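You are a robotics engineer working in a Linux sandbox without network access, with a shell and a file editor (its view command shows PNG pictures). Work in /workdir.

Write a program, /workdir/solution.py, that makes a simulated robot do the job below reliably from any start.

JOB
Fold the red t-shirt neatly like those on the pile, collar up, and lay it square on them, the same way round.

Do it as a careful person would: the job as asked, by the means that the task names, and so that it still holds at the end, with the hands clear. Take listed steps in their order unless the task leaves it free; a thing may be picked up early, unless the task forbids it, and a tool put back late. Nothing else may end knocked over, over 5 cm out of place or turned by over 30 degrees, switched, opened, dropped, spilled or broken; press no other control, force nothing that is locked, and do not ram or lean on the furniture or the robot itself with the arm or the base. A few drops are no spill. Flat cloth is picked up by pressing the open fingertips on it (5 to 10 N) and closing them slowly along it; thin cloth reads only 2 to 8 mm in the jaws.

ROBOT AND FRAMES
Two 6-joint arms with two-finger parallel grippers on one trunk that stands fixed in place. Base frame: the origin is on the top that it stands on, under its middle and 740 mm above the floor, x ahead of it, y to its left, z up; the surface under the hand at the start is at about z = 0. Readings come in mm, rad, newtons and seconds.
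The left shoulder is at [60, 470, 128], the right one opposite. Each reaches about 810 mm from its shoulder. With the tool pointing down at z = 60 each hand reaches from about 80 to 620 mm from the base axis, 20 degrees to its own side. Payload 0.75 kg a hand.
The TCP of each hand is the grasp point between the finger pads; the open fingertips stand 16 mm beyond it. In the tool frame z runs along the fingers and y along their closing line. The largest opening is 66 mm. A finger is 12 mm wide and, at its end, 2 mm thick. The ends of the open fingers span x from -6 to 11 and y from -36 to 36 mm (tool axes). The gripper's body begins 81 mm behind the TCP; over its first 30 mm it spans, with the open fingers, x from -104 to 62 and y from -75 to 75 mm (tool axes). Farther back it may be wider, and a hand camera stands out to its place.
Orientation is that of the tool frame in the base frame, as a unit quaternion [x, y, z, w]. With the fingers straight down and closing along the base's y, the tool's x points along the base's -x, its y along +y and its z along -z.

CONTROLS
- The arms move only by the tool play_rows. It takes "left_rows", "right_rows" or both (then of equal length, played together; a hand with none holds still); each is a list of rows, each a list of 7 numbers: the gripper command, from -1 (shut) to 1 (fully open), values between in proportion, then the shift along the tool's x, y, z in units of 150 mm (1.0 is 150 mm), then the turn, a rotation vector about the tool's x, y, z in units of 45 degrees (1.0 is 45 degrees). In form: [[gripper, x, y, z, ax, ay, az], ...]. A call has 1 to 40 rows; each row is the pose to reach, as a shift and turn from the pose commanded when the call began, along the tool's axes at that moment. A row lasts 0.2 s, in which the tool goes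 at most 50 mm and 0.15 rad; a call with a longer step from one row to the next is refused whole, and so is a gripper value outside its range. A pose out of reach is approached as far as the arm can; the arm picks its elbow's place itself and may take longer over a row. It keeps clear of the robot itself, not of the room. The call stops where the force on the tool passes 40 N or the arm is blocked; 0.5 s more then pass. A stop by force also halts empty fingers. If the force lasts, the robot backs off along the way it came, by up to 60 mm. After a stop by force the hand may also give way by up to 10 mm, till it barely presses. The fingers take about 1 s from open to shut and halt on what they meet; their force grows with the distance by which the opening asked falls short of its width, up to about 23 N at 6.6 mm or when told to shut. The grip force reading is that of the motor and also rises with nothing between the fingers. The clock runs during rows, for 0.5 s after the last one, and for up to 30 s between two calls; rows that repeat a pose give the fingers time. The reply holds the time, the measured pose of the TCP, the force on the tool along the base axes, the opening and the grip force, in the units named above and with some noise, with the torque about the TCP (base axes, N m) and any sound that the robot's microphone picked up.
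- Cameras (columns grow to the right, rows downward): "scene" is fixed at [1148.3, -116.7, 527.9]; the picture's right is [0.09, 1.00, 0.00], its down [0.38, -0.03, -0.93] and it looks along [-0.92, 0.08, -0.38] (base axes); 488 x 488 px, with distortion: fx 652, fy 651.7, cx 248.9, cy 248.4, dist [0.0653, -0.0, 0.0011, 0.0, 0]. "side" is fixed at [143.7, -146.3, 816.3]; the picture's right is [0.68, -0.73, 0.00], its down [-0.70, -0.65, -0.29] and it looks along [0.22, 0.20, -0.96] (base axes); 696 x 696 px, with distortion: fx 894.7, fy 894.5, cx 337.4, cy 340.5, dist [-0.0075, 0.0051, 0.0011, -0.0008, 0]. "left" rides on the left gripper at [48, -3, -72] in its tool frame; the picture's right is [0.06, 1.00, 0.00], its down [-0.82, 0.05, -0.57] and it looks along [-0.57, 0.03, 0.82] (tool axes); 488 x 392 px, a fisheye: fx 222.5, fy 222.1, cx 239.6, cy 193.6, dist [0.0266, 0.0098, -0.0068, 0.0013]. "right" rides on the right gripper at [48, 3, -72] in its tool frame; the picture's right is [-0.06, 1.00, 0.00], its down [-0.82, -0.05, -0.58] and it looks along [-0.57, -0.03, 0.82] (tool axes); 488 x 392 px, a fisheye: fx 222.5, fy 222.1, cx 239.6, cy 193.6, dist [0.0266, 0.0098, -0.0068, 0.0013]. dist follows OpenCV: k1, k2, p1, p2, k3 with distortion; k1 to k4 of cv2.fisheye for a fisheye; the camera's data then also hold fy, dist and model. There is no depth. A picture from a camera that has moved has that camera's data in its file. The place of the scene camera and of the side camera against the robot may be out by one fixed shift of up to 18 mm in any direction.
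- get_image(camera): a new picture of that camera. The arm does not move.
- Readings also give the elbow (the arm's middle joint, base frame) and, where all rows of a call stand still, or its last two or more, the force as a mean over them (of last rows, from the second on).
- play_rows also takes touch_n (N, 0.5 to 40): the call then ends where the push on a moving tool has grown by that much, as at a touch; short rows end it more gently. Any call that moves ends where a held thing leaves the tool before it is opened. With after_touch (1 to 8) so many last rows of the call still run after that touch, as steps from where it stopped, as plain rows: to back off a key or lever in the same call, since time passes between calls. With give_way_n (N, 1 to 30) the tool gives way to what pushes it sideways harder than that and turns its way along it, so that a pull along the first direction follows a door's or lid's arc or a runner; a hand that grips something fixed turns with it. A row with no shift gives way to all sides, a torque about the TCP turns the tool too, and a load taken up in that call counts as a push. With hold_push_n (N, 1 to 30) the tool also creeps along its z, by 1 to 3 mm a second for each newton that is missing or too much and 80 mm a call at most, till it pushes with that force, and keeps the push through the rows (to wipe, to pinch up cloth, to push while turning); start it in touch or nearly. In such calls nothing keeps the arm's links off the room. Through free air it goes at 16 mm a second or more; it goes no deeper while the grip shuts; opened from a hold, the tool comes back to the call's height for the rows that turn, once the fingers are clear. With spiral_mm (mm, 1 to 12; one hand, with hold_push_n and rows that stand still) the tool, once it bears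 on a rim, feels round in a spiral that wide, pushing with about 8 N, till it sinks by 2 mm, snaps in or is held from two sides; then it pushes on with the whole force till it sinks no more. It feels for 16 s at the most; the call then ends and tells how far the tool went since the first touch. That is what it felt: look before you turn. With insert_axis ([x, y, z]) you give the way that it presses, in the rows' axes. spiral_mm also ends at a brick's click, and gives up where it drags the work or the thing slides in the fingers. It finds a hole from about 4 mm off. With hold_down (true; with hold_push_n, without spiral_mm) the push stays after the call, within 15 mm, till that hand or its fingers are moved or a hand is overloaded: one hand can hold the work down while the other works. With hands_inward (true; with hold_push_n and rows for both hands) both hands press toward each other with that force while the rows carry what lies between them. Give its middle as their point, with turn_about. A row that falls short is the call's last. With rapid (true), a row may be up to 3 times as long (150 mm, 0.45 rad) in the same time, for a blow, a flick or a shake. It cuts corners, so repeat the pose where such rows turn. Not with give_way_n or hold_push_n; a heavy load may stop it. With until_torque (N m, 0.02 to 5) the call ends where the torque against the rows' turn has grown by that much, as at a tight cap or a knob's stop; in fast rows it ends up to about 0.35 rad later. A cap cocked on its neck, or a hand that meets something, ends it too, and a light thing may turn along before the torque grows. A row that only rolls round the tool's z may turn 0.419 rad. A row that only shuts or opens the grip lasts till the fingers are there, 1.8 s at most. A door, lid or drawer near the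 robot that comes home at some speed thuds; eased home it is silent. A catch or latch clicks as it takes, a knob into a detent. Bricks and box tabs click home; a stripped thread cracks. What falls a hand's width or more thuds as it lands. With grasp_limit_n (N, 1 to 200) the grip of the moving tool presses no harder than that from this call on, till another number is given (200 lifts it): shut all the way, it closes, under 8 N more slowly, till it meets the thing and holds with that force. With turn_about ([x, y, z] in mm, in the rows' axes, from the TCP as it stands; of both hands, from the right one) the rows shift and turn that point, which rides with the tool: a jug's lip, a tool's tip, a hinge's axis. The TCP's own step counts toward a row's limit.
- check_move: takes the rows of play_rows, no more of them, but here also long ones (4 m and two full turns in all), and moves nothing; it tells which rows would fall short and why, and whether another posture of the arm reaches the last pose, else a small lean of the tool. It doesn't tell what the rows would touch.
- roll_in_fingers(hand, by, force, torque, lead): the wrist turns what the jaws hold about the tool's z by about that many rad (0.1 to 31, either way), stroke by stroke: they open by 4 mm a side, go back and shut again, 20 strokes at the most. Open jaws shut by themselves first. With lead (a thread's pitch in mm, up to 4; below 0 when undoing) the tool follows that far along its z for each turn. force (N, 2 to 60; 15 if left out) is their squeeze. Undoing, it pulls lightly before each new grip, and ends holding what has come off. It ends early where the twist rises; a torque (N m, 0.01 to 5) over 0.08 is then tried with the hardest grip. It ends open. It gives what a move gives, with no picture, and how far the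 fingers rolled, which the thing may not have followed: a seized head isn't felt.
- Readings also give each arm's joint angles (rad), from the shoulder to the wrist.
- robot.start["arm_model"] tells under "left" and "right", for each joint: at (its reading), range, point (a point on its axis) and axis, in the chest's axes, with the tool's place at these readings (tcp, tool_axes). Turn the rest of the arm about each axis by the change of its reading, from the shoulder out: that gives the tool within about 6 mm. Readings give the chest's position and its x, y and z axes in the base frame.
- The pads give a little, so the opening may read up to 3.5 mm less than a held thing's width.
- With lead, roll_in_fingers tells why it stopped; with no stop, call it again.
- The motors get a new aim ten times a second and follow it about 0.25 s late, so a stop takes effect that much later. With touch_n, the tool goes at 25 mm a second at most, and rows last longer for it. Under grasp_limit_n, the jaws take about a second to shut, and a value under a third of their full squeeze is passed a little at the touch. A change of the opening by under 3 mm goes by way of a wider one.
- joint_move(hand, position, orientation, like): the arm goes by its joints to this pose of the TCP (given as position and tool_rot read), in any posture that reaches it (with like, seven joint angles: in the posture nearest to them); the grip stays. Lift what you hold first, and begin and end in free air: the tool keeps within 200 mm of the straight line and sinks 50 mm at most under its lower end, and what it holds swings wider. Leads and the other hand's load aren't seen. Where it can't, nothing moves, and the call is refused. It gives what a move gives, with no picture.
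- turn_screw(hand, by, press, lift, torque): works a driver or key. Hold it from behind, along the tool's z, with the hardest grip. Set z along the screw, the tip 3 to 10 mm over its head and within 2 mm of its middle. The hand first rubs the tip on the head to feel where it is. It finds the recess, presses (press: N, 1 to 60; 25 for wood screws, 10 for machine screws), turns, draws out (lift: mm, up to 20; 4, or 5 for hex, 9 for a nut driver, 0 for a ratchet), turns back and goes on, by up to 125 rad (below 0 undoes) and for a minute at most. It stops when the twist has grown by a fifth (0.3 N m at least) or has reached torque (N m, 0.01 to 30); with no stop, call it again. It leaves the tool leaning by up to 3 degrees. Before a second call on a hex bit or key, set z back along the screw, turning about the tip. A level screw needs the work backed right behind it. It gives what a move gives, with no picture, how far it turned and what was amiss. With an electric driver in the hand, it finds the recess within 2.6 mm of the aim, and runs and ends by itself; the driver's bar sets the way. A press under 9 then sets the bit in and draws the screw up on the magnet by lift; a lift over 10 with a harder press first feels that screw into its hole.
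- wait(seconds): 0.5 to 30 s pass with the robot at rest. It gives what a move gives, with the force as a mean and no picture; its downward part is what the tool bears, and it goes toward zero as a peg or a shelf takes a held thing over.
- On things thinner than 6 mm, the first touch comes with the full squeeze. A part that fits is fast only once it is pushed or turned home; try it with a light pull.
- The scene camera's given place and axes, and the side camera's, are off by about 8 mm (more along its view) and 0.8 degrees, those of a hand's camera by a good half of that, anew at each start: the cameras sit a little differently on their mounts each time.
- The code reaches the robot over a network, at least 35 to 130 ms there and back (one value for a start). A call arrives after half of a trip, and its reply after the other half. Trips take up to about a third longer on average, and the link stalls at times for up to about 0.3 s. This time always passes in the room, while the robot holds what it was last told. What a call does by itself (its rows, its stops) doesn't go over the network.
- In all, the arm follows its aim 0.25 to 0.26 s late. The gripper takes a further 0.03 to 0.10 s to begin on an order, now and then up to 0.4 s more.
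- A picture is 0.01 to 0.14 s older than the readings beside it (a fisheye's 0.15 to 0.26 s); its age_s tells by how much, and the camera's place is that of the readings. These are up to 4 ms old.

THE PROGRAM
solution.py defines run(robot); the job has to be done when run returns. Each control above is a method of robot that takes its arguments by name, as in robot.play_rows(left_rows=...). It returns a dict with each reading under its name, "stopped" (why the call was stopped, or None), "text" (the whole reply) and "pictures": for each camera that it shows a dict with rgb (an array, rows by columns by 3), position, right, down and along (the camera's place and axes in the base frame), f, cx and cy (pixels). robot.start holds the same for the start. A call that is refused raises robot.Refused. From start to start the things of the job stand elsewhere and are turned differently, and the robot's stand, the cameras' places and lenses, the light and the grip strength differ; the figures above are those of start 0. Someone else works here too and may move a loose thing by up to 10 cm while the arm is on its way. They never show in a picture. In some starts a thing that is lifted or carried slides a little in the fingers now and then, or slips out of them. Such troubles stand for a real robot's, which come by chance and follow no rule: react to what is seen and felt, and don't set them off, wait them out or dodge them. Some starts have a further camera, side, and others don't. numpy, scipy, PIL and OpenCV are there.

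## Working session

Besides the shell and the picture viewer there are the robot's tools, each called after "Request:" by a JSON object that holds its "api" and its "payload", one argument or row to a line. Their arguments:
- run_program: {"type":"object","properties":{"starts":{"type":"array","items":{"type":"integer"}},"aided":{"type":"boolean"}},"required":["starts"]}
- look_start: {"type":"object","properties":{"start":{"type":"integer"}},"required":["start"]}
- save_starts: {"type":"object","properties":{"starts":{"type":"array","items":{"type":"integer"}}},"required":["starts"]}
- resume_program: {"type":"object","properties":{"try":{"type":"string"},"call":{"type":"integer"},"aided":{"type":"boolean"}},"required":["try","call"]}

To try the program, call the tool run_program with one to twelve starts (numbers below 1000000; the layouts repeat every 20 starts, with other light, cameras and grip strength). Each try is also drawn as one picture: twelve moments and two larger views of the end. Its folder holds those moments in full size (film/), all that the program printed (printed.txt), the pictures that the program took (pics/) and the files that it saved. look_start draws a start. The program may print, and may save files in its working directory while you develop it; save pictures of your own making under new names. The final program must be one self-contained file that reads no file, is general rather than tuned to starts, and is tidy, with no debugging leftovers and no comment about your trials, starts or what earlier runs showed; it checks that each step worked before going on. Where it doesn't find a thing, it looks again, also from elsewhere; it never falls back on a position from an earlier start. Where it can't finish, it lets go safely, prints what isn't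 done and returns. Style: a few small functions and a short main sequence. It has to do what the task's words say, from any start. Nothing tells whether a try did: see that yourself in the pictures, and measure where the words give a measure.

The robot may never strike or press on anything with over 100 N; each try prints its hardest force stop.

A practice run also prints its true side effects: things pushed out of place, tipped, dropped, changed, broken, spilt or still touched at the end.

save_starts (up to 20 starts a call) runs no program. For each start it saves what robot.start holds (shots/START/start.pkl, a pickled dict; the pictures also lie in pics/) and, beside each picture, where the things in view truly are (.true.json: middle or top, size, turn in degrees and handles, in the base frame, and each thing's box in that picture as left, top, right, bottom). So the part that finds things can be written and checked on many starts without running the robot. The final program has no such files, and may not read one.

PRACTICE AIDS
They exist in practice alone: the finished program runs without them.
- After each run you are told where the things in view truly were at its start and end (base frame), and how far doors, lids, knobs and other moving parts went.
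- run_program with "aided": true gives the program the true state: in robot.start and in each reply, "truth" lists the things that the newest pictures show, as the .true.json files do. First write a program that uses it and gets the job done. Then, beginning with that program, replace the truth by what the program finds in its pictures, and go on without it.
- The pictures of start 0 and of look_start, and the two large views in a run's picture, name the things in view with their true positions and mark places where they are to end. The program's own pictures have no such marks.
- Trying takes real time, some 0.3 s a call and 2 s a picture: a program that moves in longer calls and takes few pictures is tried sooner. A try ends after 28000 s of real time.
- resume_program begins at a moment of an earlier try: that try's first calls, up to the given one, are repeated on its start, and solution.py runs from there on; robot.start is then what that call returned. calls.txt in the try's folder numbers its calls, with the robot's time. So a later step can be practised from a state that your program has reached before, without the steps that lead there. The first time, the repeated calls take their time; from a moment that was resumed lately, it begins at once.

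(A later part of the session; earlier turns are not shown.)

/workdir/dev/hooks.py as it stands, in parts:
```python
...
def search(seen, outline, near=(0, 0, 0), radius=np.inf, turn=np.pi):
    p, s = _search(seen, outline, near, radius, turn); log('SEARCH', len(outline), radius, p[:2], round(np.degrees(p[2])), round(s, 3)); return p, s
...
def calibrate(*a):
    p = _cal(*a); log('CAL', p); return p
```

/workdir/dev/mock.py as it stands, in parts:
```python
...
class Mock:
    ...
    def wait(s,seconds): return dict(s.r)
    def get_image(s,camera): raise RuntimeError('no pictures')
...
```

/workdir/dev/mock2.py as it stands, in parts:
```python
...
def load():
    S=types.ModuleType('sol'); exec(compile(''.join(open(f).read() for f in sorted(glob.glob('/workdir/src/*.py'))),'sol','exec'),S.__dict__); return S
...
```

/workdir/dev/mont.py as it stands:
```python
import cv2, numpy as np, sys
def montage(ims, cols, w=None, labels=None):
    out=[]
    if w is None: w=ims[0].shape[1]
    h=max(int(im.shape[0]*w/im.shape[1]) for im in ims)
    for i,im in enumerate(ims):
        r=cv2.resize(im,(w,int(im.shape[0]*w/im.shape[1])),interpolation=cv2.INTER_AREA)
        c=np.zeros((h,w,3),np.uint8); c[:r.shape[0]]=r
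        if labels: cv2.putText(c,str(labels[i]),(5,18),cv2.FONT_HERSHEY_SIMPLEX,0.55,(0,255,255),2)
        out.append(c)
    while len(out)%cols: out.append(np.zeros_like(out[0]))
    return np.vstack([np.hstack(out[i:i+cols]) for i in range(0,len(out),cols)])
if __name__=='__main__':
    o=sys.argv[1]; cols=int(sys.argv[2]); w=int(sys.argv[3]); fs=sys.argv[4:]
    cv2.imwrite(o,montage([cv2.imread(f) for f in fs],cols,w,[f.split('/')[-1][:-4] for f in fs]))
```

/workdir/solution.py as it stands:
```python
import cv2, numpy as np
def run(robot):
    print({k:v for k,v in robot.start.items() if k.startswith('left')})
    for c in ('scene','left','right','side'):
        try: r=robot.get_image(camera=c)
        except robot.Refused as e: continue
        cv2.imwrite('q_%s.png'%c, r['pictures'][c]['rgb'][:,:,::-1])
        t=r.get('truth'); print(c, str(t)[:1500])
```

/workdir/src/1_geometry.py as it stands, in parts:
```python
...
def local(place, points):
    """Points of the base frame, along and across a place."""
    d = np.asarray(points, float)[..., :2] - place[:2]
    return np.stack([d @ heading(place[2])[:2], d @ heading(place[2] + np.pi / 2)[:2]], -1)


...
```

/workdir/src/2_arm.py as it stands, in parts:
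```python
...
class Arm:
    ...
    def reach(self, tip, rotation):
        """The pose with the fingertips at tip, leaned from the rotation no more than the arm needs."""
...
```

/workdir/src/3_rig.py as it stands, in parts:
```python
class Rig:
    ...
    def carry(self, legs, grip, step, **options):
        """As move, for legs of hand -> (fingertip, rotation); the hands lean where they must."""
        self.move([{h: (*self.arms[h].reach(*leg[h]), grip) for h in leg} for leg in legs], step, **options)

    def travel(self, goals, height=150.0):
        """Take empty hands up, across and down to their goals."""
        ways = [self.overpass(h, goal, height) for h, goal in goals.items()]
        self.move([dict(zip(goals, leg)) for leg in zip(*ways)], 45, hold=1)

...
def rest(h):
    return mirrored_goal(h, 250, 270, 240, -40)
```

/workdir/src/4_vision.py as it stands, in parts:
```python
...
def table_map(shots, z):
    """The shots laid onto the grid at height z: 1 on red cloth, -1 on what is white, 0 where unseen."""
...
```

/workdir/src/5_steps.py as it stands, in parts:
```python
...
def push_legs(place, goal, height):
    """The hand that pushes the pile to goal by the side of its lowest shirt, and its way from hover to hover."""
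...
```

View /workdir/view/a.png

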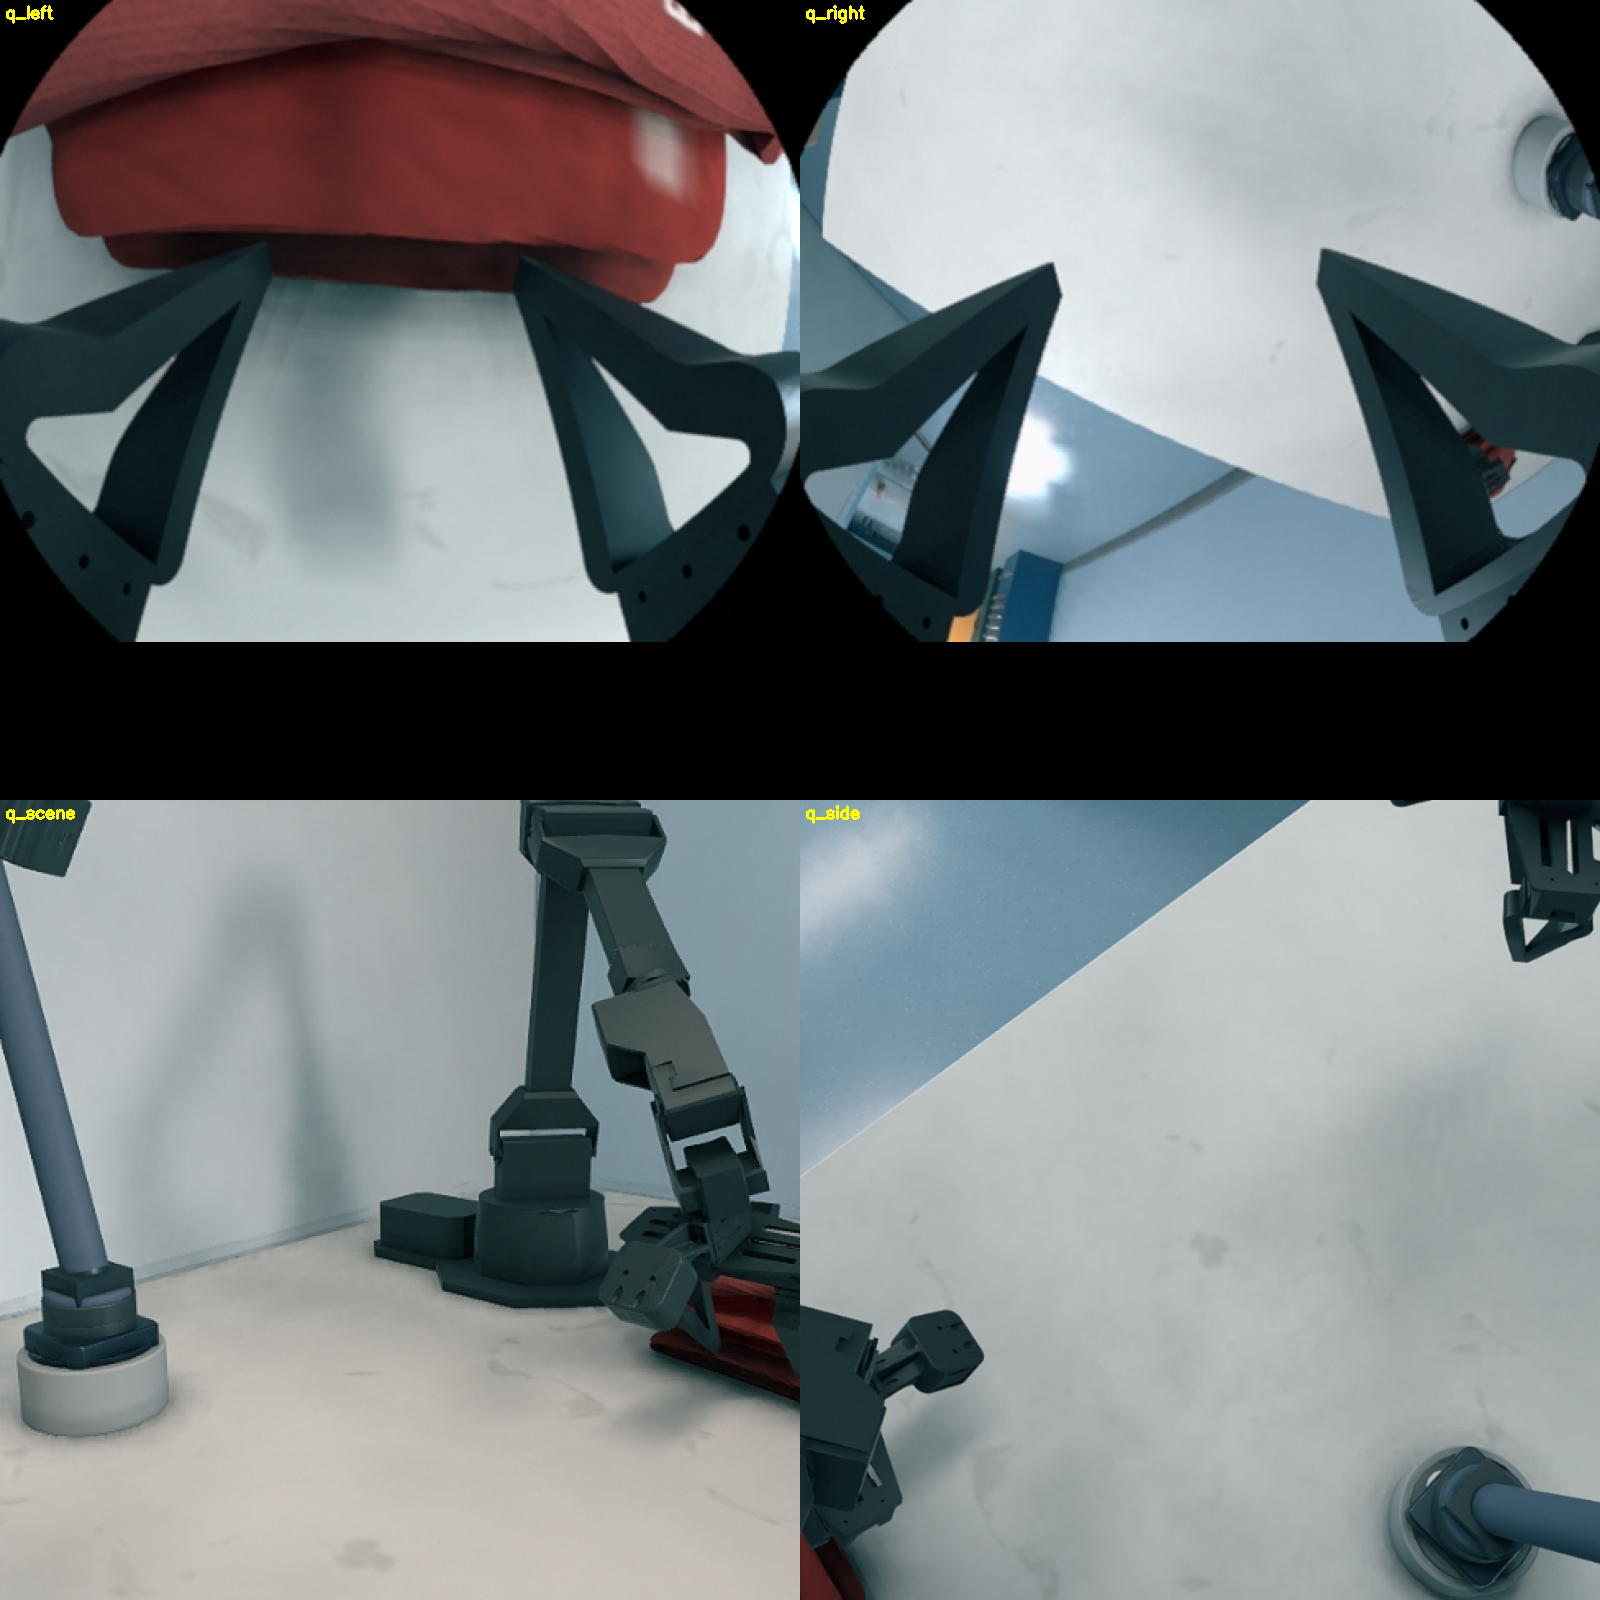

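```bash
cd /workdir && ls data dev && cat dev/t_see.py && cat dev/mock2.py && cat dev/piles.py && python3 dev/piles.py
```

```text
data:
20.pkl
21.pkl
22.pkl
23.pkl
25.pkl
27.pkl
28.pkl
29.pkl
30.pkl
31.pkl
32.pkl
33.pkl
34.pkl
35.pkl
36.pkl
37.pkl
38.pkl
39.pkl
40.pkl
42.pkl
57.pkl

dev:
act.py
cal.py
cam.py
common.py
common2.py
core.py
dbg.py
e1.py
e2.py
e3.py
e4.py
e5.py
e6.py
e7.py
e8.py
e9.py
fit.py
hooks.py
kin.py
lib.py
mk.sh
mkres.py
mock.py
mock2.py
mont.py
piles.py
plan1.py
res.py
sag.py
see.py
sheet.py
t_col.py
t_see.py
t_stage.py
top.py
import glob, pickle, time, sys
exec(''.join(open('/workdir/src/'+f).read() for f in ('1_geometry.py','2_arm.py','4_vision.py')))
np.set_printoptions(suppress=True, precision=0, linewidth=200)
_fs = fit_shirt; FITS=[]
def fit_shirt(*a):
    r=_fs(*a); FITS.append('.' if r is not None else 'X'); return r
def one(f):
    D=pickle.load(open(f,'rb')); arms={h:Arm(h,D['start']) for h in HANDS}; FITS.clear()
    S=lambda *tags:[Shot(arms[h],r,p) for t,h,r,p in D['shots'] if t in tags]
    shots=S('P0','P1','P2','P3','P4'); t0=time.time()
    tp=np.r_[placed(D['shirt'],(217,0),0)[:2],D['shirt'][2]]; pl=D['pile']
    err=lambda a,b:np.r_[local(b,a),np.degrees(wrap(a[2]-b[2]))]
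    g,sc=search(table_map(shots,3),SHIRT)
    place=calibrate(arms,shots,g)
    o='%s L%-2d shirt %.2f %s -> %s %s'%(f[5:7],D['layout'],sc,err(g,tp),err(place,tp),''.join(FITS))
    seen=table_map(shots,25)*~(within(place,(470,360))|within(np.r_[placed(place,(-115,0),0)[:2],place[2]],(230,540)))
    g,sc=search(seen,rectangle(PILE),turn=np.pi/2)
    o+=' | pile %.2f %s'%(sc,err(g,pl))
    seen=table_map(S('pile'),PILE.z); g,sc=search(seen,rectangle(PILE),g,130,np.pi/2); P=fit_patch(seen,g,PILE)
    o+=' -> %.2f %s %s motif %s'%(sc,err(P.place,pl),P.size,P.motif)
    o+='\n      '
    for tag,outl,z,pc in (('pull',rectangle(PILE),PILE.z,P.place),('push',rectangle(PILE),PILE.z,P.place),('hover',SHIRT,3,place)):
        seen=table_map(S(tag),z); g,sc=search(seen,outl,pc,130,rad(30)); h,s0=search(seen,outl,pc,18,rad(5))
        w=[sc-search(seen,outl,pc+np.r_[45*heading(pc[2]+a)[:2],0],18,rad(5))[1] for a in np.arange(4)*np.pi/2]
        o+=' %s %.2f d%.3f %s moved %s;'%(tag,sc,sc-s0,err(g,pc),' '.join('%.3f'%x for x in w))
    return o+' %.1fs'%(time.time()-t0)
if __name__=='__main__':
    from multiprocessing import Pool
    for o in Pool(2).imap(one,sorted(glob.glob('data/*.pkl'))): print(o)
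"""Kinematic dry run of src/*.py: python3 dev/mock2.py [layouts]"""
import sys, pickle, json, glob, types, numpy as np
sys.path.insert(0,'/workdir/dev')
from mock import Mock
exec(open('/workdir/dev/piles.py').read())
def load():
    S=types.ModuleType('sol'); exec(compile(''.join(open(f).read() for f in sorted(glob.glob('/workdir/src/*.py'))),'sol','exec'),S.__dict__); return S
def one(l, jitter=0):
    S=load(); m=Mock(S,l); m.r['text']=''; notes=[]; rng=np.random.default_rng(l+100*jitter)
    t=[t for t in m.start['truth'] if t['name']=='red t-shirt'][0]
    c=np.array(t['own_corners'])[:,:2]; n=np.array(t['neck'])[:2]; u=(c[0]+c[1])/2-n; a=np.arctan2(u[1],u[0])
    J=lambda:rng.normal(size=3)*[8,8,.03]*(jitter>0)
    shirt=np.r_[n+217*S.heading(a)[:2],a]+J(); pile=np.array(PILES[l])+J()
    S.Rig.shots=lambda self,h:[]; S.confirm=lambda *a:None
    def find(rig): S.look_round(rig,S.LOOKOUTS+(S.MORE_LOOKOUTS if l==0 else [])); return shirt,pile
    S.find_things=find
    def measure(rig,name,shape,place,turn=0):
        S.look_down(rig,place,shape.z,430 if shape is S.STRIP else 380)
        return S.Patch(place+J()*.7,np.array(shape[:2],float),np.array([-80 if shape is S.STRIP else 34,0]))
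    S.measure=measure
    st=S.staging_place
    def stage(rig,p,s):
        g=st(rig,p,s); notes.append('stay' if g is p else 'stage %s %d'%(g[:2].round(),np.degrees(g[2]))); return g
    S.staging_place=stage
    pl=S.plan_side_fold
    def plan(*a):
        o=pl(*a); notes.append('side %d %s %s %s'%(o[0],o[1][0],np.degrees(o[3]).round(),np.degrees(o[4]).round())); return o
    S.plan_side_fold=plan
    S.print=lambda *a:notes.append(' '.join(map(str,a)))
    S.run(m)
    return l,m.n,m.rows,m.bad,notes
if __name__=='__main__':
    from multiprocessing import Pool
    import os; os.chdir('/tmp'); j=int(os.environ.get('J',0))
    for l,n,rows,bad,notes in Pool(2).starmap(one,[(int(a),j) for a in sys.argv[1:] or range(20)]):
        print('layout',l,'calls',n,'rows',rows,*notes)
        for b in bad: print('    ',*b)
PILES={0: [392.0, 313.0, 0.20943951023931956], 1: [340.0, 459.0, 0.5061454830783556], 2: [242.0, -248.0, -2.722713633111154], 3: [334.0, 392.0, -0.17453292519943295], 4: [418.0, 482.0, 0.03490658503988659], 5: [308.0, 460.0, -0.5061454830783556], 6: [319.0, 549.0, -0.33161255787892263], 7: [346.0, 432.0, -0.12217304763960307], 8: [268.0, 295.0, 0.06981317007977318], 9: [344.0, 394.0, -0.3490658503988659], 10: [366.0, 451.0, 0.10471975511965978], 11: [327.0, 384.0, -0.19198621771937624], 12: [394.0, 402.0, 0.06981317007977318], 13: [329.0, 444.0, 0.03490658503988659], 14: [383.0, 373.0, 0.4363323129985824], 15: [393.0, 470.0, 0.2617993877991494], 16: [373.0, 495.0, 0.13962634015954636], 17: [369.0, 534.0, 0.13962634015954636], 18: [312.0, 417.0, 0.29670597283903605], 19: [313.0, 364.0, 0.08726646259971647]}
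```

```bash
cd /workdir && cat > dev/x_push.py <<'E'

def _arms(layout_file):
    D=pickle.load(open(layout_file,'rb')); arms={h:Arm(h,D['start']) for h in HANDS}
    shots=[Shot(arms[h],r,p) for t,h,r,p in D['shots'] if t in ('P0','P1','P2','P3','P4')]
    g,sc=search(table_map(shots,3),SHIRT); calibrate(arms,shots,g); return arms
def tr(rig,tag):
    T=rig.robot.get_image(camera='left')['truth']
    f=sorted([t for t in T if t['name'].startswith('folded')],key=lambda t:t['centre'][2]); s=[t for t in T if t['name']=='red t-shirt']
    if len(f)==2 and s:
        pl=np.r_[f[1]['centre'][:2],rad(f[1]['yaw']-90)]
        print(tag,'tip',rig.tip('left').round(),'F',np.round(rig.reply['left_force']),'upper',f[1]['centre'],f[1]['yaw'],f[1]['tilt'],'lower rel',local(pl,f[0]['centre']).round(),'packet rel',local(pl,s[0]['centre']).round(),s[0]['top_z'])
    else: print(tag,'unseen')
def run(robot):
    rig=Rig.__new__(Rig); rig.robot=robot; rig.arms=_arms(DATA); rig.aim={}; rig.picked={}; rig.strict=True
    rig.reply=robot.wait(seconds=0.5)
    tr(rig,'begin')
    h,legs=push_legs(np.array(PLACE),np.array(HOME),HEIGHT)
    rig.travel({k: (*rig.arms[h].reach(*legs[0][h]), OPEN) if k == h else rest(k) for k in HANDS})
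    rig.carry(legs[1:2], OPEN, 20); tr(rig,'down')
    for a,b in ((2,4),(4,6),(6,8),(8,11)):
        rig.carry(legs[a:b], OPEN, STEP, resume=True); tr(rig,'push')
    rig.carry(legs[-2:], OPEN, 25, resume=True); tr(rig,'up')
E
(cat src/[1-5]*.py; echo "import pickle; np.set_printoptions(suppress=True); DATA='/workdir/data/27.pkl'; PLACE=[309.6,206.4,rad(-11.7)]; HOME=[347,439.7,rad(-6.7)]; HEIGHT=15; STEP=14"; cat dev/x_push.py) > solution.py
```

```text
(no output)
```

Request:
{"api": "resume_program", "payload": {
  "try": "013_start67",
  "call": 54,
  "aided": true
}}

```text
start 67: the program ran to its end; ended at 132 s after 15 calls; force stops 0; side effects: none; picture: runs/015_start67/film.png
truly, at the start (base frame, mm): red t-shirt middle [304.0, 62.0, 2.0], its own corners (two of the hem, then the upper outer ends) [[542.0, -94.0, 2.0], [528.0, 238.0, 2.0], [178.0, 309.0, 3.0], [200.0, -195.0, 3.0]], the middle of its top edge [101.0, 53.0, 2.0], 100% lying open; folded red t-shirt middle [346.0, 432.0, 31.0], turned 83.0 degrees; folded red t-shirt middle [348.0, 447.0, 10.0], turned 80.0 degrees
truly, at the end (base frame, mm): red t-shirt middle [366.0, 454.0, 59.0], its own corners (two of the hem, then the upper outer ends) [[298.0, 456.0, 43.0], [306.0, 509.0, 43.0], [309.0, 434.0, 52.0], [310.0, 518.0, 54.0]], the middle of its top edge [245.0, 481.0, 41.0], 27% lying open; folded red t-shirt middle [352.0, 427.0, 31.0], turned 80.0 degrees; folded red t-shirt middle [351.0, 420.0, 10.0], turned 78.0 degrees
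begin tip [235. 223. 325.] F [-2.  4. -6.] upper [304.0, 198.0, 31.0] 78.0 0 lower rel [ 1. 13.] packet rel [9. 6.] 84.0
down tip [288.  79.  19.] F [0. 0. 2.] upper [304.0, 198.0, 31.0] 78.0 0 lower rel [ 1. 13.] packet rel [9. 6.] 84.0
push tip [299. 139.   8.] F [ 4. -8. -3.] upper [312.0, 231.0, 31.0] 77.0 0 lower rel [1. 9.] packet rel [9. 8.] 84.0
push tip [312. 193.  12.] F [ 2. -7.  0.] upper [325.0, 287.0, 31.0] 78.0 0 lower rel [-0.  7.] packet rel [ 9. 13.] 83.0
push tip [324. 249.  15.] F [ 3. -7.  0.] upper [335.0, 343.0, 31.0] 78.0 0 lower rel [-0.  6.] packet rel [10. 17.] 83.0
push tip [340. 331.  19.] F [ 3. -8.  9.] upper [352.0, 426.0, 31.0] 80.0 0 lower rel [ 0. -7.] packet rel [ 9. 30.] 82.0
up tip [335. 312. 113.] F [-0. -0. -4.] upper [352.0, 427.0, 31.0] 80.0 0 lower rel [ 0. -7.] packet rel [ 9. 29.] 82.0
```

```bash
cd /workdir && cat > dev/xp.sh <<'E'
(cat src/[1-5]*.py; echo "import pickle; np.set_printoptions(suppress=True); DATA='/workdir/data/27.pkl'; PLACE=[309.6,206.4,rad(-11.7)]; HOME=[347,439.7,rad(-6.7)]; $1"; cat dev/x_push.py) > solution.py
E
sh dev/xp.sh "HEIGHT=10; STEP=28"
```

```text
(no output)
```

Request:
{"api": "resume_program", "payload": {
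  "try": "013_start67",
  "call": 54,
  "aided": true
}}

```text
start 67: the program ran to its end; ended at 131 s after 15 calls; force stops 0; side effects: none; picture: runs/016_start67/film.png
truly, at the start (base frame, mm): red t-shirt middle [304.0, 62.0, 2.0], its own corners (two of the hem, then the upper outer ends) [[542.0, -94.0, 2.0], [528.0, 238.0, 2.0], [178.0, 309.0, 3.0], [200.0, -195.0, 3.0]], the middle of its top edge [101.0, 53.0, 2.0], 100% lying open; folded red t-shirt middle [346.0, 432.0, 31.0], turned 83.0 degrees; folded red t-shirt middle [348.0, 447.0, 10.0], turned 80.0 degrees
truly, at the end (base frame, mm): red t-shirt middle [356.0, 440.0, 59.0], its own corners (two of the hem, then the upper outer ends) [[289.0, 442.0, 43.0], [296.0, 495.0, 43.0], [299.0, 419.0, 52.0], [300.0, 504.0, 55.0]], the middle of its top edge [237.0, 467.0, 43.0], 26% lying open; folded red t-shirt middle [346.0, 432.0, 31.0], turned 82.0 degrees; folded red t-shirt middle [348.0, 444.0, 10.0], turned 80.0 degrees
begin tip [235. 224. 325.] F [-4.  3. -4.] upper [304.0, 198.0, 31.0] 78.0 0 lower rel [ 1. 13.] packet rel [9. 6.] 84.0
down tip [287.  77.  14.] F [-0. -1.  2.] upper [304.0, 198.0, 31.0] 78.0 0 lower rel [ 1. 13.] packet rel [9. 6.] 84.0
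push tip [299. 138.   2.] F [ 4. -8. -3.] upper [312.0, 229.0, 31.0] 77.0 0 lower rel [ 1. 10.] packet rel [9. 7.] 84.0
push tip [313. 195.   4.] F [ 5. -7. -1.] upper [324.0, 288.0, 31.0] 79.0 0 lower rel [ 1. 10.] packet rel [10.  8.] 84.0
push tip [325. 252.   4.] F [ 4. -7. -2.] upper [334.0, 344.0, 31.0] 80.0 0 lower rel [ 0. 11.] packet rel [9. 8.] 84.0
push tip [340. 340.   6.] F [ 5. -4. -2.] upper [346.0, 432.0, 31.0] 82.0 0 lower rel [ 0. 12.] packet rel [9. 9.] 83.0
up tip [335. 311. 112.] F [ 1.  1. -4.] upper [346.0, 432.0, 31.0] 82.0 0 lower rel [ 0. 12.] packet rel [9. 9.] 83.0
```

```bash
cd /workdir && sh dev/xp.sh "HEIGHT=10; STEP=7"
```

```text
(no output)
```

Request:
{"api": "resume_program", "payload": {
  "try": "013_start67",
  "call": 54,
  "aided": true
}}

```text
start 67: the program ran to its end; ended at 136 s after 15 calls; force stops 0; side effects: none; picture: runs/017_start67/film.png
truly, at the start (base frame, mm): red t-shirt middle [304.0, 62.0, 2.0], its own corners (two of the hem, then the upper outer ends) [[542.0, -94.0, 2.0], [528.0, 238.0, 2.0], [178.0, 309.0, 3.0], [200.0, -195.0, 3.0]], the middle of its top edge [101.0, 53.0, 2.0], 100% lying open; folded red t-shirt middle [346.0, 432.0, 31.0], turned 83.0 degrees; folded red t-shirt middle [348.0, 447.0, 10.0], turned 80.0 degrees
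truly, at the end (base frame, mm): red t-shirt middle [360.0, 449.0, 59.0], its own corners (two of the hem, then the upper outer ends) [[293.0, 451.0, 43.0], [302.0, 504.0, 43.0], [303.0, 429.0, 52.0], [305.0, 513.0, 55.0]], the middle of its top edge [241.0, 477.0, 43.0], 27% lying open; folded red t-shirt middle [347.0, 433.0, 31.0], turned 81.0 degrees; folded red t-shirt middle [349.0, 444.0, 10.0], turned 80.0 degrees
begin tip [235. 224. 325.] F [-4.  3. -4.] upper [304.0, 198.0, 31.0] 78.0 0 lower rel [ 1. 13.] packet rel [9. 6.] 84.0
down tip [288.  78.  14.] F [-0. -1.  2.] upper [304.0, 198.0, 31.0] 78.0 0 lower rel [ 1. 13.] packet rel [9. 6.] 84.0
push tip [300. 138.   3.] F [ 4. -9. -3.] upper [312.0, 230.0, 31.0] 77.0 0 lower rel [ 2. 11.] packet rel [10.  7.] 84.0
push tip [313. 195.   3.] F [ 4. -7. -2.] upper [324.0, 287.0, 31.0] 78.0 0 lower rel [ 1. 11.] packet rel [ 9. 10.] 84.0
push tip [326. 253.   6.] F [ 4. -7. -2.] upper [334.0, 345.0, 31.0] 79.0 0 lower rel [-0. 11.] packet rel [10. 13.] 83.0
push tip [342. 340.   8.] F [ 4. -5. -1.] upper [347.0, 433.0, 31.0] 81.0 0 lower rel [ 0. 11.] packet rel [10. 17.] 83.0
up tip [336. 311. 113.] F [ 1. -1. -4.] upper [347.0, 433.0, 31.0] 81.0 0 lower rel [ 0. 11.] packet rel [10. 18.] 83.0
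```

```bash
cd /workdir && cat runs/013_start62/printed.txt; cut -c1-330 runs/013_start62/log.txt | head -60; for s in 60 61 63 64 65 66 67 68 69 70 71; do echo == $s; grep -v -E "SEARCH|MEAS|CAL|STAGE" runs/013_start$s/log.txt | grep -E "w=[0-9]\.[0-9]" | cut -c1-140; done
```

```text
Trying again: stopped in row 4 (right hand): the held thing left the tool; the commanded pose is now the measured one.
t=2.4 real=3 | l [297. 130. 234.] F=[-5.  5. -2.] w=65.9 | r [ 296. -130.  233.] F=[-5. -4. -4.] w=65.9  
t=4.0 real=7 | l [200. 143. 182.] F=[ 4. -7.  2.] w=65.9 | r [ 200. -145.  183.] F=[2. 7. 2.] w=65.9  
t=7.6 real=14 | l [278. 189. 326.] F=[-3.  4. -5.] w=65.9 | r [ 279. -186.  325.] F=[-2. -2. -5.] w=65.9  
t=9.7 real=19 | l [398. 187. 175.] F=[-6.  5. -2.] w=65.9 | r [ 398. -187.  177.] F=[-6. -6. -2.] w=65.9  
t=13.2 real=26 | l [272. 419. 294.] F=[ 4. -1.  0.] w=65.9 | r [ 274. -422.  295.] F=[5. 1. 3.] w=65.9  
SEARCH 26 inf [224. 206.] -170 0.721
CAL [233.39267319 198.20015794  -2.971665  ]
SEARCH 4 inf [ 248. -262.] 25 0.726
t=19.8 real=39 | l [248. 273. 226.] F=[-0.  2.  0.] w=65.9 | r [ 177. -295.  308.] F=[-2. -3. -5.] w=65.9  
SEARCH 4 140 [ 242. -256.] 25 0.828
MEAS pile [ 245.  -251.6] 24.2 [210.7 177. ] [-35.  -1.]
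t=24.6 real=46 | l [423. 149.  63.] F=[ 1. -0.  3.] w=52.5 | r [56. 89. 62.] F=[-0. -3.  2.] w=52.9  
SEARCH 26 18 [236. 194.] -170 0.617
SEARCH 26 130 [236. 194.] -170 0.617
t=26.5 real=52 | l [422. 150.   7.] F=[ 1. -1.  3.] w=52.5 | r [58. 91. 10.] F=[0. 1. 3.] w=52.9  
t=27.9 real=70 | l [424. 148.   0.] F=[-1.  1. 13.] w=52.8 | r [57. 91. -2.] F=[1. 2. 4.] w=52.9  
t=33.5 real=225 | l [424. 148.   0.] F=[ 3. -3. 10.] w=4.7 | r [56. 93. -5.] F=[ 1.  3. 10.] w=2.1  
t=34.9 real=259 | l [428. 150.  12.] F=[ 6. -4. -0.] w=4.1 | r [61. 86. 11.] F=[ -1. -11.  -0.] w=0.3 stopped in row 4 (right hand): the held thing left the tool; the commanded pose is now the measured one 
t=35.9 real=274 | l [423. 149.  15.] F=[ 8. -7. -1.] w=4.1 | r [57. 93. 21.] F=[ -1. -13.  -1.] w=0.3  
t=37.1 real=289 | l [422. 149.  15.] F=[ 7. -8. -2.] w=33.3 | r [56. 93. 21.] F=[ -1. -12.  -2.] w=33.1  
t=41.1 real=299 | l [250. 269. 230.] F=[ 4. -5.  2.] w=66.2 | r [ 250. -267.  224.] F=[3. 3. 2.] w=65.7  
t=43.1 real=302 | l [290. 129. 233.] F=[-5.  5. -4.] w=66.2 | r [ 294. -129.  233.] F=[-5. -4. -4.] w=65.7  
t=44.7 real=306 | l [201. 145. 181.] F=[ 3. -8.  2.] w=66.2 | r [ 203. -149.  184.] F=[3. 7. 2.] w=65.7  
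t=48.1 real=312 | l [278. 190. 329.] F=[-4.  2. -5.] w=66.2 | r [ 277. -185.  323.] F=[-1. -1. -5.] w=65.7  
t=50.2 real=317 | l [398. 191. 174.] F=[-7.  5. -3.] w=66.2 | r [ 400. -191.  179.] F=[-6. -5. -2.] w=65.7  
t=53.8 real=323 | l [272. 417. 293.] F=[ 6. -1.  3.] w=66.2 | r [ 271. -416.  291.] F=[4. 1. 2.] w=65.7  
SEARCH 26 inf [248. 182.] -175 0.828
CAL [284.16726087 219.73987457  -2.97916725]
SEARCH 4 inf [ 254. -256.] 25 0.681
t=60.3 real=335 | l [247. 273. 226.] F=[-1.  1.  0.] w=66.2 | r [ 160. -301.  299.] F=[-1. -3. -4.] w=65.7  
SEARCH 4 140 [ 254. -256.] 25 0.797
MEAS pile [ 254.6 -253.6] 20.8 [218.3 181.2] [-35.  -2.]
t=65.7 real=343 | l [475. 167.  64.] F=[ 2. -1.  3.] w=52.5 | r [110. 111.  63.] F=[ -1. -15.  -2.] w=53.4  
SEARCH 26 18 [272. 212.] -171 0.489
SEARCH 26 130 [272. 194.] -171 0.521
t=67.6 real=355 | l [474. 169.  14.] F=[ 2. -1. 17.] w=53.1 | r [110. 114.   9.] F=[-0.  2.  2.] w=53.4  
t=69.1 real=375 | l [473. 169.  14.] F=[-1.  1.  6.] w=52.5 | r [110. 115.  -0.] F=[1. 1. 9.] w=53.4  
t=74.8 real=464 | l [473. 169.  14.] F=[-2.  2. 10.] w=4.6 | r [109. 116.  -0.] F=[2. 4. 9.] w=6.1  
t=79.8 real=517 | l [515.  71. 324.] F=[ 5. -6.  2.] w=4.5 | r [183. -87. 340.] F=[ 2.  3. -1.] w=3.4  
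t=86.5 real=592 | l [497.  98.  18.] F=[-9.  8.  7.] w=4.6 | r [173. -80.  12.] F=[ 3.  8. -2.] w=3.5  
t=87.9 real=612 | l [497.  97.  18.] F=[-5.  5.  6.] w=19.6 | r [173. -80.  12.] F=[ 1.  0. -0.] w=19.7  
t=89.1 real=627 | l [501.  87.  57.] F=[ 2. -1. -4.] w=19.8 | r [176. -90.  77.] F=[ 0.  0. -4.] w=19.7  
t=93.2 real=631 | l [249. 271. 235.] F=[ 4. -4.  3.] w=66.1 | r [143. -34. 285.] F=[-1. -8. -6.] w=65.7  
SEARCH 4 140 [308.  44.] -157 0.79
MEAS strip [305.3  50.3] -157.9 [437.9 143.7] [-90.  13.]
t=96.8 real=636 | l [248. 271. 227.] F=[-1.  1.  1.] w=66.1 | r [ 185. -279.  310.] F=[-1. -2. -3.] w=65.7  
SEARCH 4 140 [ 254. -256.] 201 0.825
MEAS pile [ 256.  -253.2] 200.9 [215.9 180.8] [37.  2.]
STAGE [ 256. -253.] 201 -> [ 256. -253.] 201
t=100.5 real=642 | l [248. 271. 224.] F=[-0. -0.  2.] w=66.1 | r [150. -14. 288.] F=[ -2. -12.  -8.] w=65.7  
SEARCH 4 140 [308.  44.] -158 0.811
MEAS strip [307.3  50.8] -158.1 [439.6 144.3] [-88.  12.]
t=105.2 real=648 | l [291. 106.  66.] F=[ 1. -2.  4.] w=50.2 | r [334.   2.  69.] F=[1. 0. 2.] w=49.3  
SEARCH 4 18 [302.  44.] -158 0.542
SEARCH 4 130 [302.  44.] -158 0.542
t=107.2 real=665 | l [295. 100.  18.] F=[-0.  2. 16.] w=49.6 | r [331.  -0.   9.] F=[1. 1. 2.] w=49.3  
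t=108.6 real=693 | l [295. 100.  18.] F=[ 2. -2. 11.] w=49.6 | r [332.   2.   7.] F=[-3. -5. 10.] w=49.2  
t=111.0 real=750 | l [294. 101.  17.] F=[ 2. -2. 10.] w=4.7 | r [331.   5.   7.] F=[-4. -6.  9.] w=4.9  
t=117.5 real=850 | l [ 361. -157.  278.] F=[-6. 12. -4.] w=4.7 | r [ 402. -251.  287.] F=[ 1.  1. -4.] w=4.7  
t=122.3 real=937 | l [ 166. -232.   69.] F=[ 2. 10. 12.] w=4.7 | r [ 193. -336.   64.] F=[5. 2. 0.] w=4.7  
== 60
t=32.0 real=211 | l [161.  22.   1.] F=[ 0. -2. 10.] w=5.4 | r [538.  21.   2.] F=[-9. -8.  8.] w=3.6  
t=36.9 real=294 | l [187.  90. 338.] F=[ 2. -2. -4.] w=5.1 | r [523. -76. 322.] F=[-0.  1. -3.] w=3.6  
t=43.5 real=401 | l [170.  83.  10.] F=[ 4. -8. -2.] w=3.7 | r [ 500. -103.   10.] F=[-10.  -8.   0.] w=3.3  
t=89.2 real=602 | l [322.  -6.   7.] F=[ 2. -0. 10.] w=6.3 | r [264. -97.   4.] F=[-1. -3.  9.] w=6.7  
t=95.5 real=695 | l [279. 251. 298.] F=[ 4. -2.  3.] w=6.2 | r [254. 148. 293.] F=[1. 2. 3.] w=6.4  
t=100.1 real=783 | l [488. 205.  61.] F=[-7.  2.  2.] w=6.2 | r [463.  99.  57.] F=[-4. -4.  2.] w=6.4  
== 61
t=32.9 real=204 | l [113. -67.   1.] F=[-0.  4.  9.] w=3.7 | r [484. -71.   3.] F=[3. 2. 9.] w=3.7  
t=38.4 real=302 | l [112. -47. 336.] F=[ 2. -8.  3.] w=3.9 | r [ 444. -210.  334.] F=[ 1.  1. -4.] w=3.7  
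t=45.6 real=417 | l [120. -19.  14.] F=[-2.  9.  1.] w=3.8 | r [ 441. -196.    9.] F=[ 7.  6. -1.] w=3.7  
t=95.8 real=655 | l [330.  -6.   9.] F=[-5.  4.  9.] w=4.9 | r [284. -97.   8.] F=[-1. -4.  9.] w=6.5  
t=101.4 real=790 | l [271. 225. 296.] F=[ 4. -4.  3.] w=4.8 | r [254. 125. 290.] F=[-2. -5. -1.] w=6.4  
t=106.0 real=895 | l [484. 204.  60.] F=[-6.  2.  2.] w=4.8 | r [467. 104.  59.] F=[-3. -3.  5.] w=6.5  
== 63
t=33.8 real=251 | l [ 93. -20.   5.] F=[ 0.  1. 10.] w=5.3 | r [458. -59.  -1.] F=[-2. -2.  9.] w=5.3  
t=39.2 real=352 | l [112. -49. 336.] F=[ 2. -8.  3.] w=4.9 | r [ 440. -209.  338.] F=[6. 6. 4.] w=5.1  
t=46.5 real=478 | l [121. -19.  15.] F=[-1.  9.  1.] w=4.9 | r [ 440. -198.    7.] F=[ 7.  6. -1.] w=5.1  
t=86.1 real=609 | l [334.  -9.  10.] F=[-5.  6. 10.] w=4.8 | r [283. -97.   6.] F=[-2. -3. 10.] w=6.5  
t=92.3 real=734 | l [175. 271. 300.] F=[ 2. -2.  2.] w=4.6 | r [166. 170. 290.] F=[ -2. -10.  -4.] w=6.4  
t=96.9 real=822 | l [389. 256.  61.] F=[-5.  1.  2.] w=4.6 | r [376. 151.  56.] F=[-8. -9.  2.] w=6.4  
== 64
t=30.2 real=144 | l [104.  26.   2.] F=[ 2. -3. 10.] w=4.1 | r [475.   8.   4.] F=[ -8. -10.   9.] w=3.2  
t=35.9 real=275 | l [114. -48. 333.] F=[ 2. -9.  4.] w=3.9 | r [ 445. -210.  335.] F=[3. 4. 0.] w=3.1  
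t=42.8 real=436 | l [120. -16.  14.] F=[-1.  9.  1.] w=3.9 | r [ 444. -199.    7.] F=[7. 7. 0.] w=3.1  
t=88.0 real=578 | l [336.   0.   6.] F=[-4.  5.  9.] w=3.4 | r [277. -94.   8.] F=[-2. -3.  9.] w=6.7  
t=94.2 real=709 | l [276. 271. 299.] F=[ 5. -3.  3.] w=3.5 | r [250. 164. 284.] F=[ -4. -12.  -5.] w=5.3  
t=98.9 real=795 | l [484. 226.  60.] F=[-8.  3.  0.] w=3.5 | r [453. 118.  55.] F=[-9. -9.  4.] w=4.9  
== 65
t=34.6 real=222 | l [108. -78.   2.] F=[ 1. -2. 10.] w=5.5 | r [478. -24.   3.] F=[-5. -5.  8.] w=4.8  
t=40.4 real=332 | l [110. -46. 337.] F=[ 0. -9.  2.] w=5.2 | r [ 443. -208.  336.] F=[8. 7. 6.] w=3.7  
t=47.7 real=463 | l [119. -18.  15.] F=[-1.  8.  1.] w=3.8 | r [ 444. -198.    8.] F=[ 7.  6. -1.] w=4.0  
t=92.6 real=624 | l [334.  -7.   7.] F=[-2.  4. 11.] w=4.5 | r [277. -97.   7.] F=[-2. -3. 11.] w=6.2  
t=99.9 real=760 | l [115. 314. 302.] F=[ 0. -3.  2.] w=4.4 | r [107. 208. 289.] F=[ -1. -12.  -5.] w=5.5  
t=104.8 real=858 | l [332. 298.  63.] F=[-5.  1.  1.] w=4.4 | r [325. 191.  56.] F=[1. 1. 3.] w=5.5  
== 66
t=33.3 real=205 | l [124. -52.   5.] F=[-0.  2. 10.] w=3.4 | r [494. -57.   6.] F=[ 0.  0. 11.] w=3.5  
t=38.5 real=317 | l [114. -48. 333.] F=[  2. -13.   6.] w=3.4 | r [ 441. -210.  336.] F=[ 3.  1. -2.] w=3.6  
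t=45.4 real=443 | l [122. -18.  15.] F=[-0.  8.  1.] w=3.3 | r [ 443. -197.   10.] F=[ 6.  7. -0.] w=3.6  
t=90.5 real=606 | l [336.   0.  10.] F=[ 1. -1. 12.] w=4.1 | r [282. -95.  10.] F=[-2. -3. 11.] w=6.8  
t=97.7 real=710 | l [134. 324. 302.] F=[ 1. -2.  4.] w=3.9 | r [129. 214. 287.] F=[-1. -8. -3.] w=6.1  
t=102.3 real=799 | l [351. 308.  62.] F=[-5.  1.  1.] w=3.9 | r [330. 197.  60.] F=[ -6. -10.   6.] w=6.3  
== 67
t=32.7 real=230 | l [147. -22.   4.] F=[-1.  4.  9.] w=4.8 | r [522.   3.  -0.] F=[-3. -3.  9.] w=2.7  
t=38.7 real=345 | l [113. -46. 336.] F=[ 2. -8.  4.] w=5.0 | r [ 447. -211.  338.] F=[4. 5. 2.] w=2.8  
t=45.8 real=492 | l [118. -18.  14.] F=[-1.  8.  1.] w=5.0 | r [ 447. -201.    7.] F=[ 7.  7. -0.] w=2.8  
t=93.2 real=687 | l [336. -12.   6.] F=[-4.  5. 10.] w=4.2 | r [ 287. -101.    4.] F=[-3. -3. 10.] w=6.8  
t=99.4 real=887 | l [190. 274. 300.] F=[ 2. -1.  1.] w=4.3 | r [171. 179. 291.] F=[0. 6. 4.] w=4.5  
t=104.0 real=1038 | l [402. 236.  60.] F=[-5.  1.  2.] w=4.3 | r [381. 132.  53.] F=[ -7. -11.   1.] w=4.4  
== 68
t=32.9 real=234 | l [ 89. -66.   4.] F=[ 2. -7.  9.] w=3.5 | r [444.  55.   8.] F=[-1. -1. 11.] w=5.1  
t=38.1 real=331 | l [181.  90. 340.] F=[ 1.  0. -4.] w=3.3 | r [518. -71. 328.] F=[7. 8. 4.] w=4.0  
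t=44.8 real=438 | l [171.  82.  13.] F=[ 3. -8. -2.] w=3.3 | r [500. -99.  13.] F=[-10.  -9.   1.] w=4.1  
t=88.8 real=657 | l [338.  -8.  10.] F=[-3.  3. 11.] w=6.5 | r [284. -98.  10.] F=[ 0. -1. 11.] w=6.8  
t=96.1 real=764 | l [143. 309. 303.] F=[ 1. -2.  3.] w=6.5 | r [141. 207. 287.] F=[-0. -4. -1.] w=6.5  
t=100.8 real=836 | l [358. 309.  63.] F=[-6. -0.  0.] w=6.6 | r [346. 204.  60.] F=[ -7. -10.   7.] w=6.9  
== 69
t=31.7 real=197 | l [  98. -104.    3.] F=[-1. -8. 10.] w=4.7 | r [468. -84.   0.] F=[ 3.  3. 10.] w=3.9  
t=36.9 real=315 | l [112. -47. 340.] F=[ 3. -8.  4.] w=4.3 | r [ 442. -209.  339.] F=[7. 6. 4.] w=3.9  
t=44.0 real=458 | l [122. -19.  18.] F=[-1.  8.  0.] w=4.3 | r [ 440. -196.    8.] F=[ 8.  6. -1.] w=3.8  
t=84.9 real=601 | l [333.  -9.   6.] F=[-2.  4. 10.] w=3.8 | r [277. -96.   6.] F=[-3. -6. 11.] w=4.7  
t=91.1 real=689 | l [178. 302. 302.] F=[ 2. -2.  2.] w=3.6 | r [155. 204. 288.] F=[-0. -8. -2.] w=4.5  
t=95.8 real=772 | l [385. 252.  61.] F=[-6.  1.  1.] w=3.6 | r [361. 148.  55.] F=[-4. -6.  3.] w=4.5  
== 70
t=34.8 real=236 | l [114. -25.  -0.] F=[ 1.  0. 10.] w=4.0 | r [484. -10.  10.] F=[6. 7. 9.] w=4.9  
t=40.3 real=353 | l [112. -48. 335.] F=[ 1. -9.  4.] w=3.6 | r [ 443. -210.  337.] F=[ 1.  2. -3.] w=4.5  
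t=47.4 real=482 | l [118. -18.  15.] F=[0. 8. 0.] w=3.6 | r [ 442. -197.   12.] F=[ 6.  6. -0.] w=4.6  
t=93.0 real=652 | l [330.  -6.   7.] F=[-2.  4. 10.] w=5.5 | r [275. -96.  12.] F=[-1. -1. 10.] w=6.9  
t=99.3 real=826 | l [242. 264. 298.] F=[ 3. -3.  3.] w=5.0 | r [225. 164. 288.] F=[-2. -4. -1.] w=6.4  
t=104.0 real=912 | l [454. 231.  60.] F=[-6.  2.  0.] w=5.1 | r [428. 129.  60.] F=[-10. -10.   8.] w=6.5  
== 71
t=34.0 real=215 | l [ 95. -19.   4.] F=[1. 3. 9.] w=4.7 | r [467. -16.   4.] F=[6. 9. 9.] w=3.3  
t=39.7 real=323 | l [110. -49. 335.] F=[ 2. -8.  2.] w=4.6 | r [ 443. -209.  338.] F=[5. 4. 2.] w=3.3  
t=47.0 real=443 | l [120. -17.  14.] F=[-1.  8.  1.] w=4.6 | r [ 443. -199.   11.] F=[ 7.  7. -0.] w=3.3  
t=96.2 real=716 | l [334.  -8.  10.] F=[-2.  4. 10.] w=3.8 | r [279. -98.   8.] F=[-2. -4.  9.] w=5.6  
t=103.0 real=852 | l [170. 288. 301.] F=[ 1. -2.  3.] w=3.5 | r [157. 183. 288.] F=[ -1. -10.  -4.] w=4.9  
t=107.7 real=969 | l [385. 268.  62.] F=[-6.  2.  1.] w=3.9 | r [371. 161.  59.] F=[-1. -2.  4.] w=4.9  
```

View /workdir/runs/013_start62/film.png

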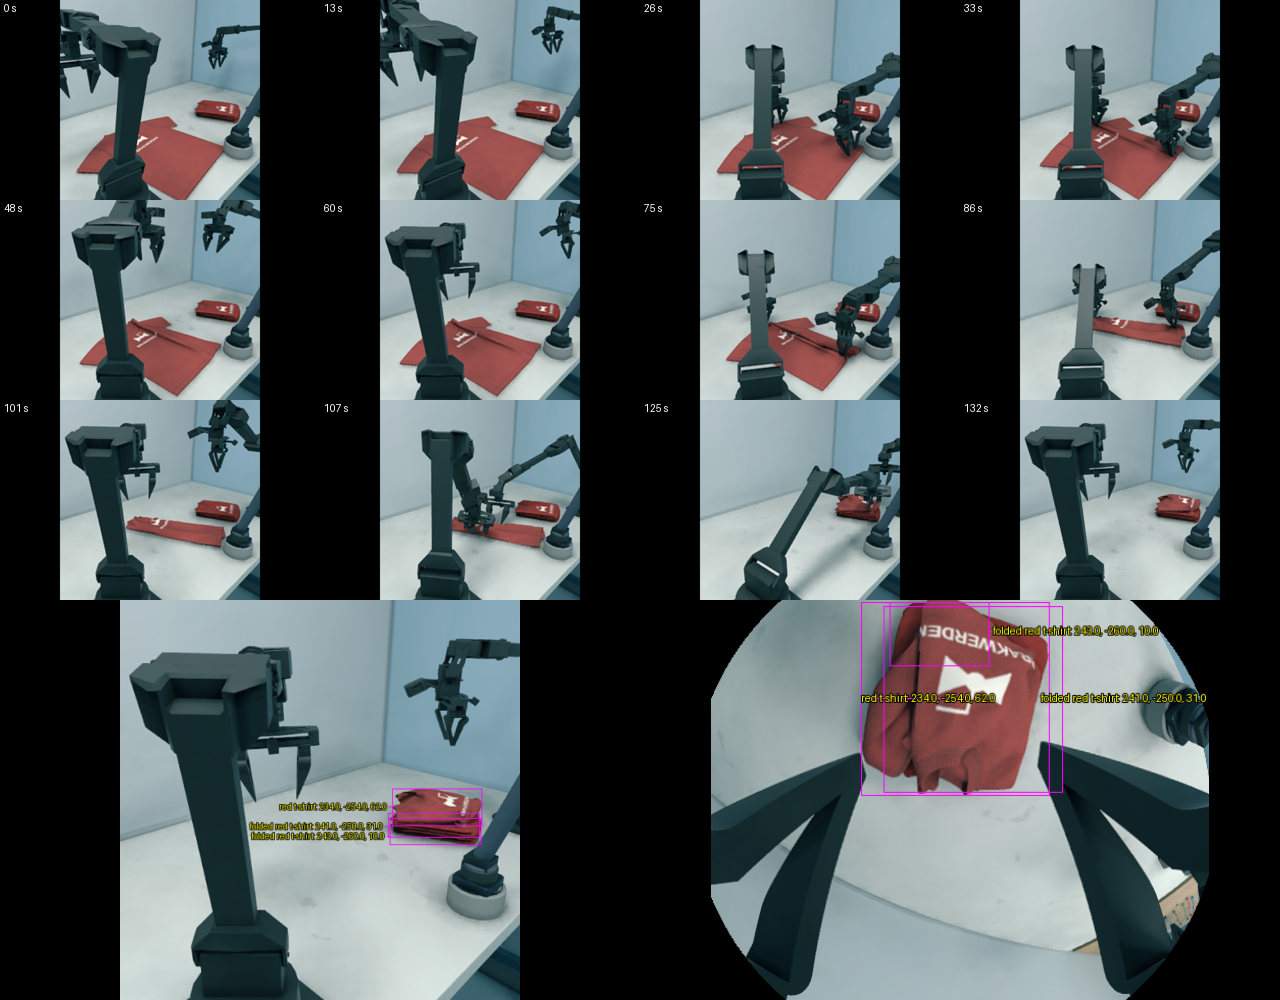

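```bash
cd /workdir && sed -n 17,28p runs/013_start62/calls.txt; cat > solution.py <<'E'
import cv2, numpy as np
def run(robot):
    for c in ('scene','left','right','side'):
        try: r=robot.get_image(camera=c)
        except robot.Refused as e: continue
        cv2.imwrite('q_%s.png'%c, r['pictures'][c]['rgb'][:,:,::-1])
E
```

```text
17 19.9 s get_image
18 24.6 s play_rows
19 24.7 s get_image
20 24.8 s get_image
21 26.5 s play_rows
22 27.9 s play_rows
23 33.5 s play_rows
24 34.9 s play_rows
25 35.9 s play_rows
26 37.1 s play_rows
27 41.1 s play_rows
28 43.1 s play_rows
```

Request:
{"api": "resume_program", "payload": {
  "try": "013_start62",
  "call": 23
}}

```text
start 62: the program ran to its end; ended at 34 s after 4 calls; force stops 0; side effects: lw tee is still touched; picture: runs/018_start62/film.png
truly, at the start (base frame, mm): red t-shirt middle [244.0, 203.0, 2.0], its own corners (two of the hem, then the upper outer ends) [[-11.0, 331.0, 2.0], [42.0, 2.0, 2.0], [397.0, -28.0, 3.0], [317.0, 470.0, 3.0]], the middle of its top edge [444.0, 235.0, 2.0], 100% lying open; folded red t-shirt middle [242.0, -248.0, 31.0], turned -66.0 degrees; folded red t-shirt middle [244.0, -258.0, 10.0], turned -69.0 degrees
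truly, at the end (base frame, mm): red t-shirt middle [252.0, 197.0, 3.0], its own corners (two of the hem, then the upper outer ends) [[4.0, 330.0, 2.0], [43.0, 21.0, 11.0], [404.0, -5.0, 3.0], [341.0, 449.0, 2.0]], the middle of its top edge [451.0, 206.0, 2.0], 96% lying open; folded red t-shirt middle [242.0, -248.0, 31.0], turned -66.0 degrees; folded red t-shirt middle [244.0, -258.0, 10.0], turned -69.0 degrees
```

```bash
cd /workdir && python3 dev/mont.py view/a.png 2 800 runs/018_start62/q_*.png; ls runs/013_start62/pics | sed -n 28,40p
```

```text
017_right.png
020_right.json
020_right.png
022_left.json
022_left.png
023_right.json
023_right.png
035_left.json
035_left.png
036_right.json
036_right.png
038_left.json
038_left.png
```

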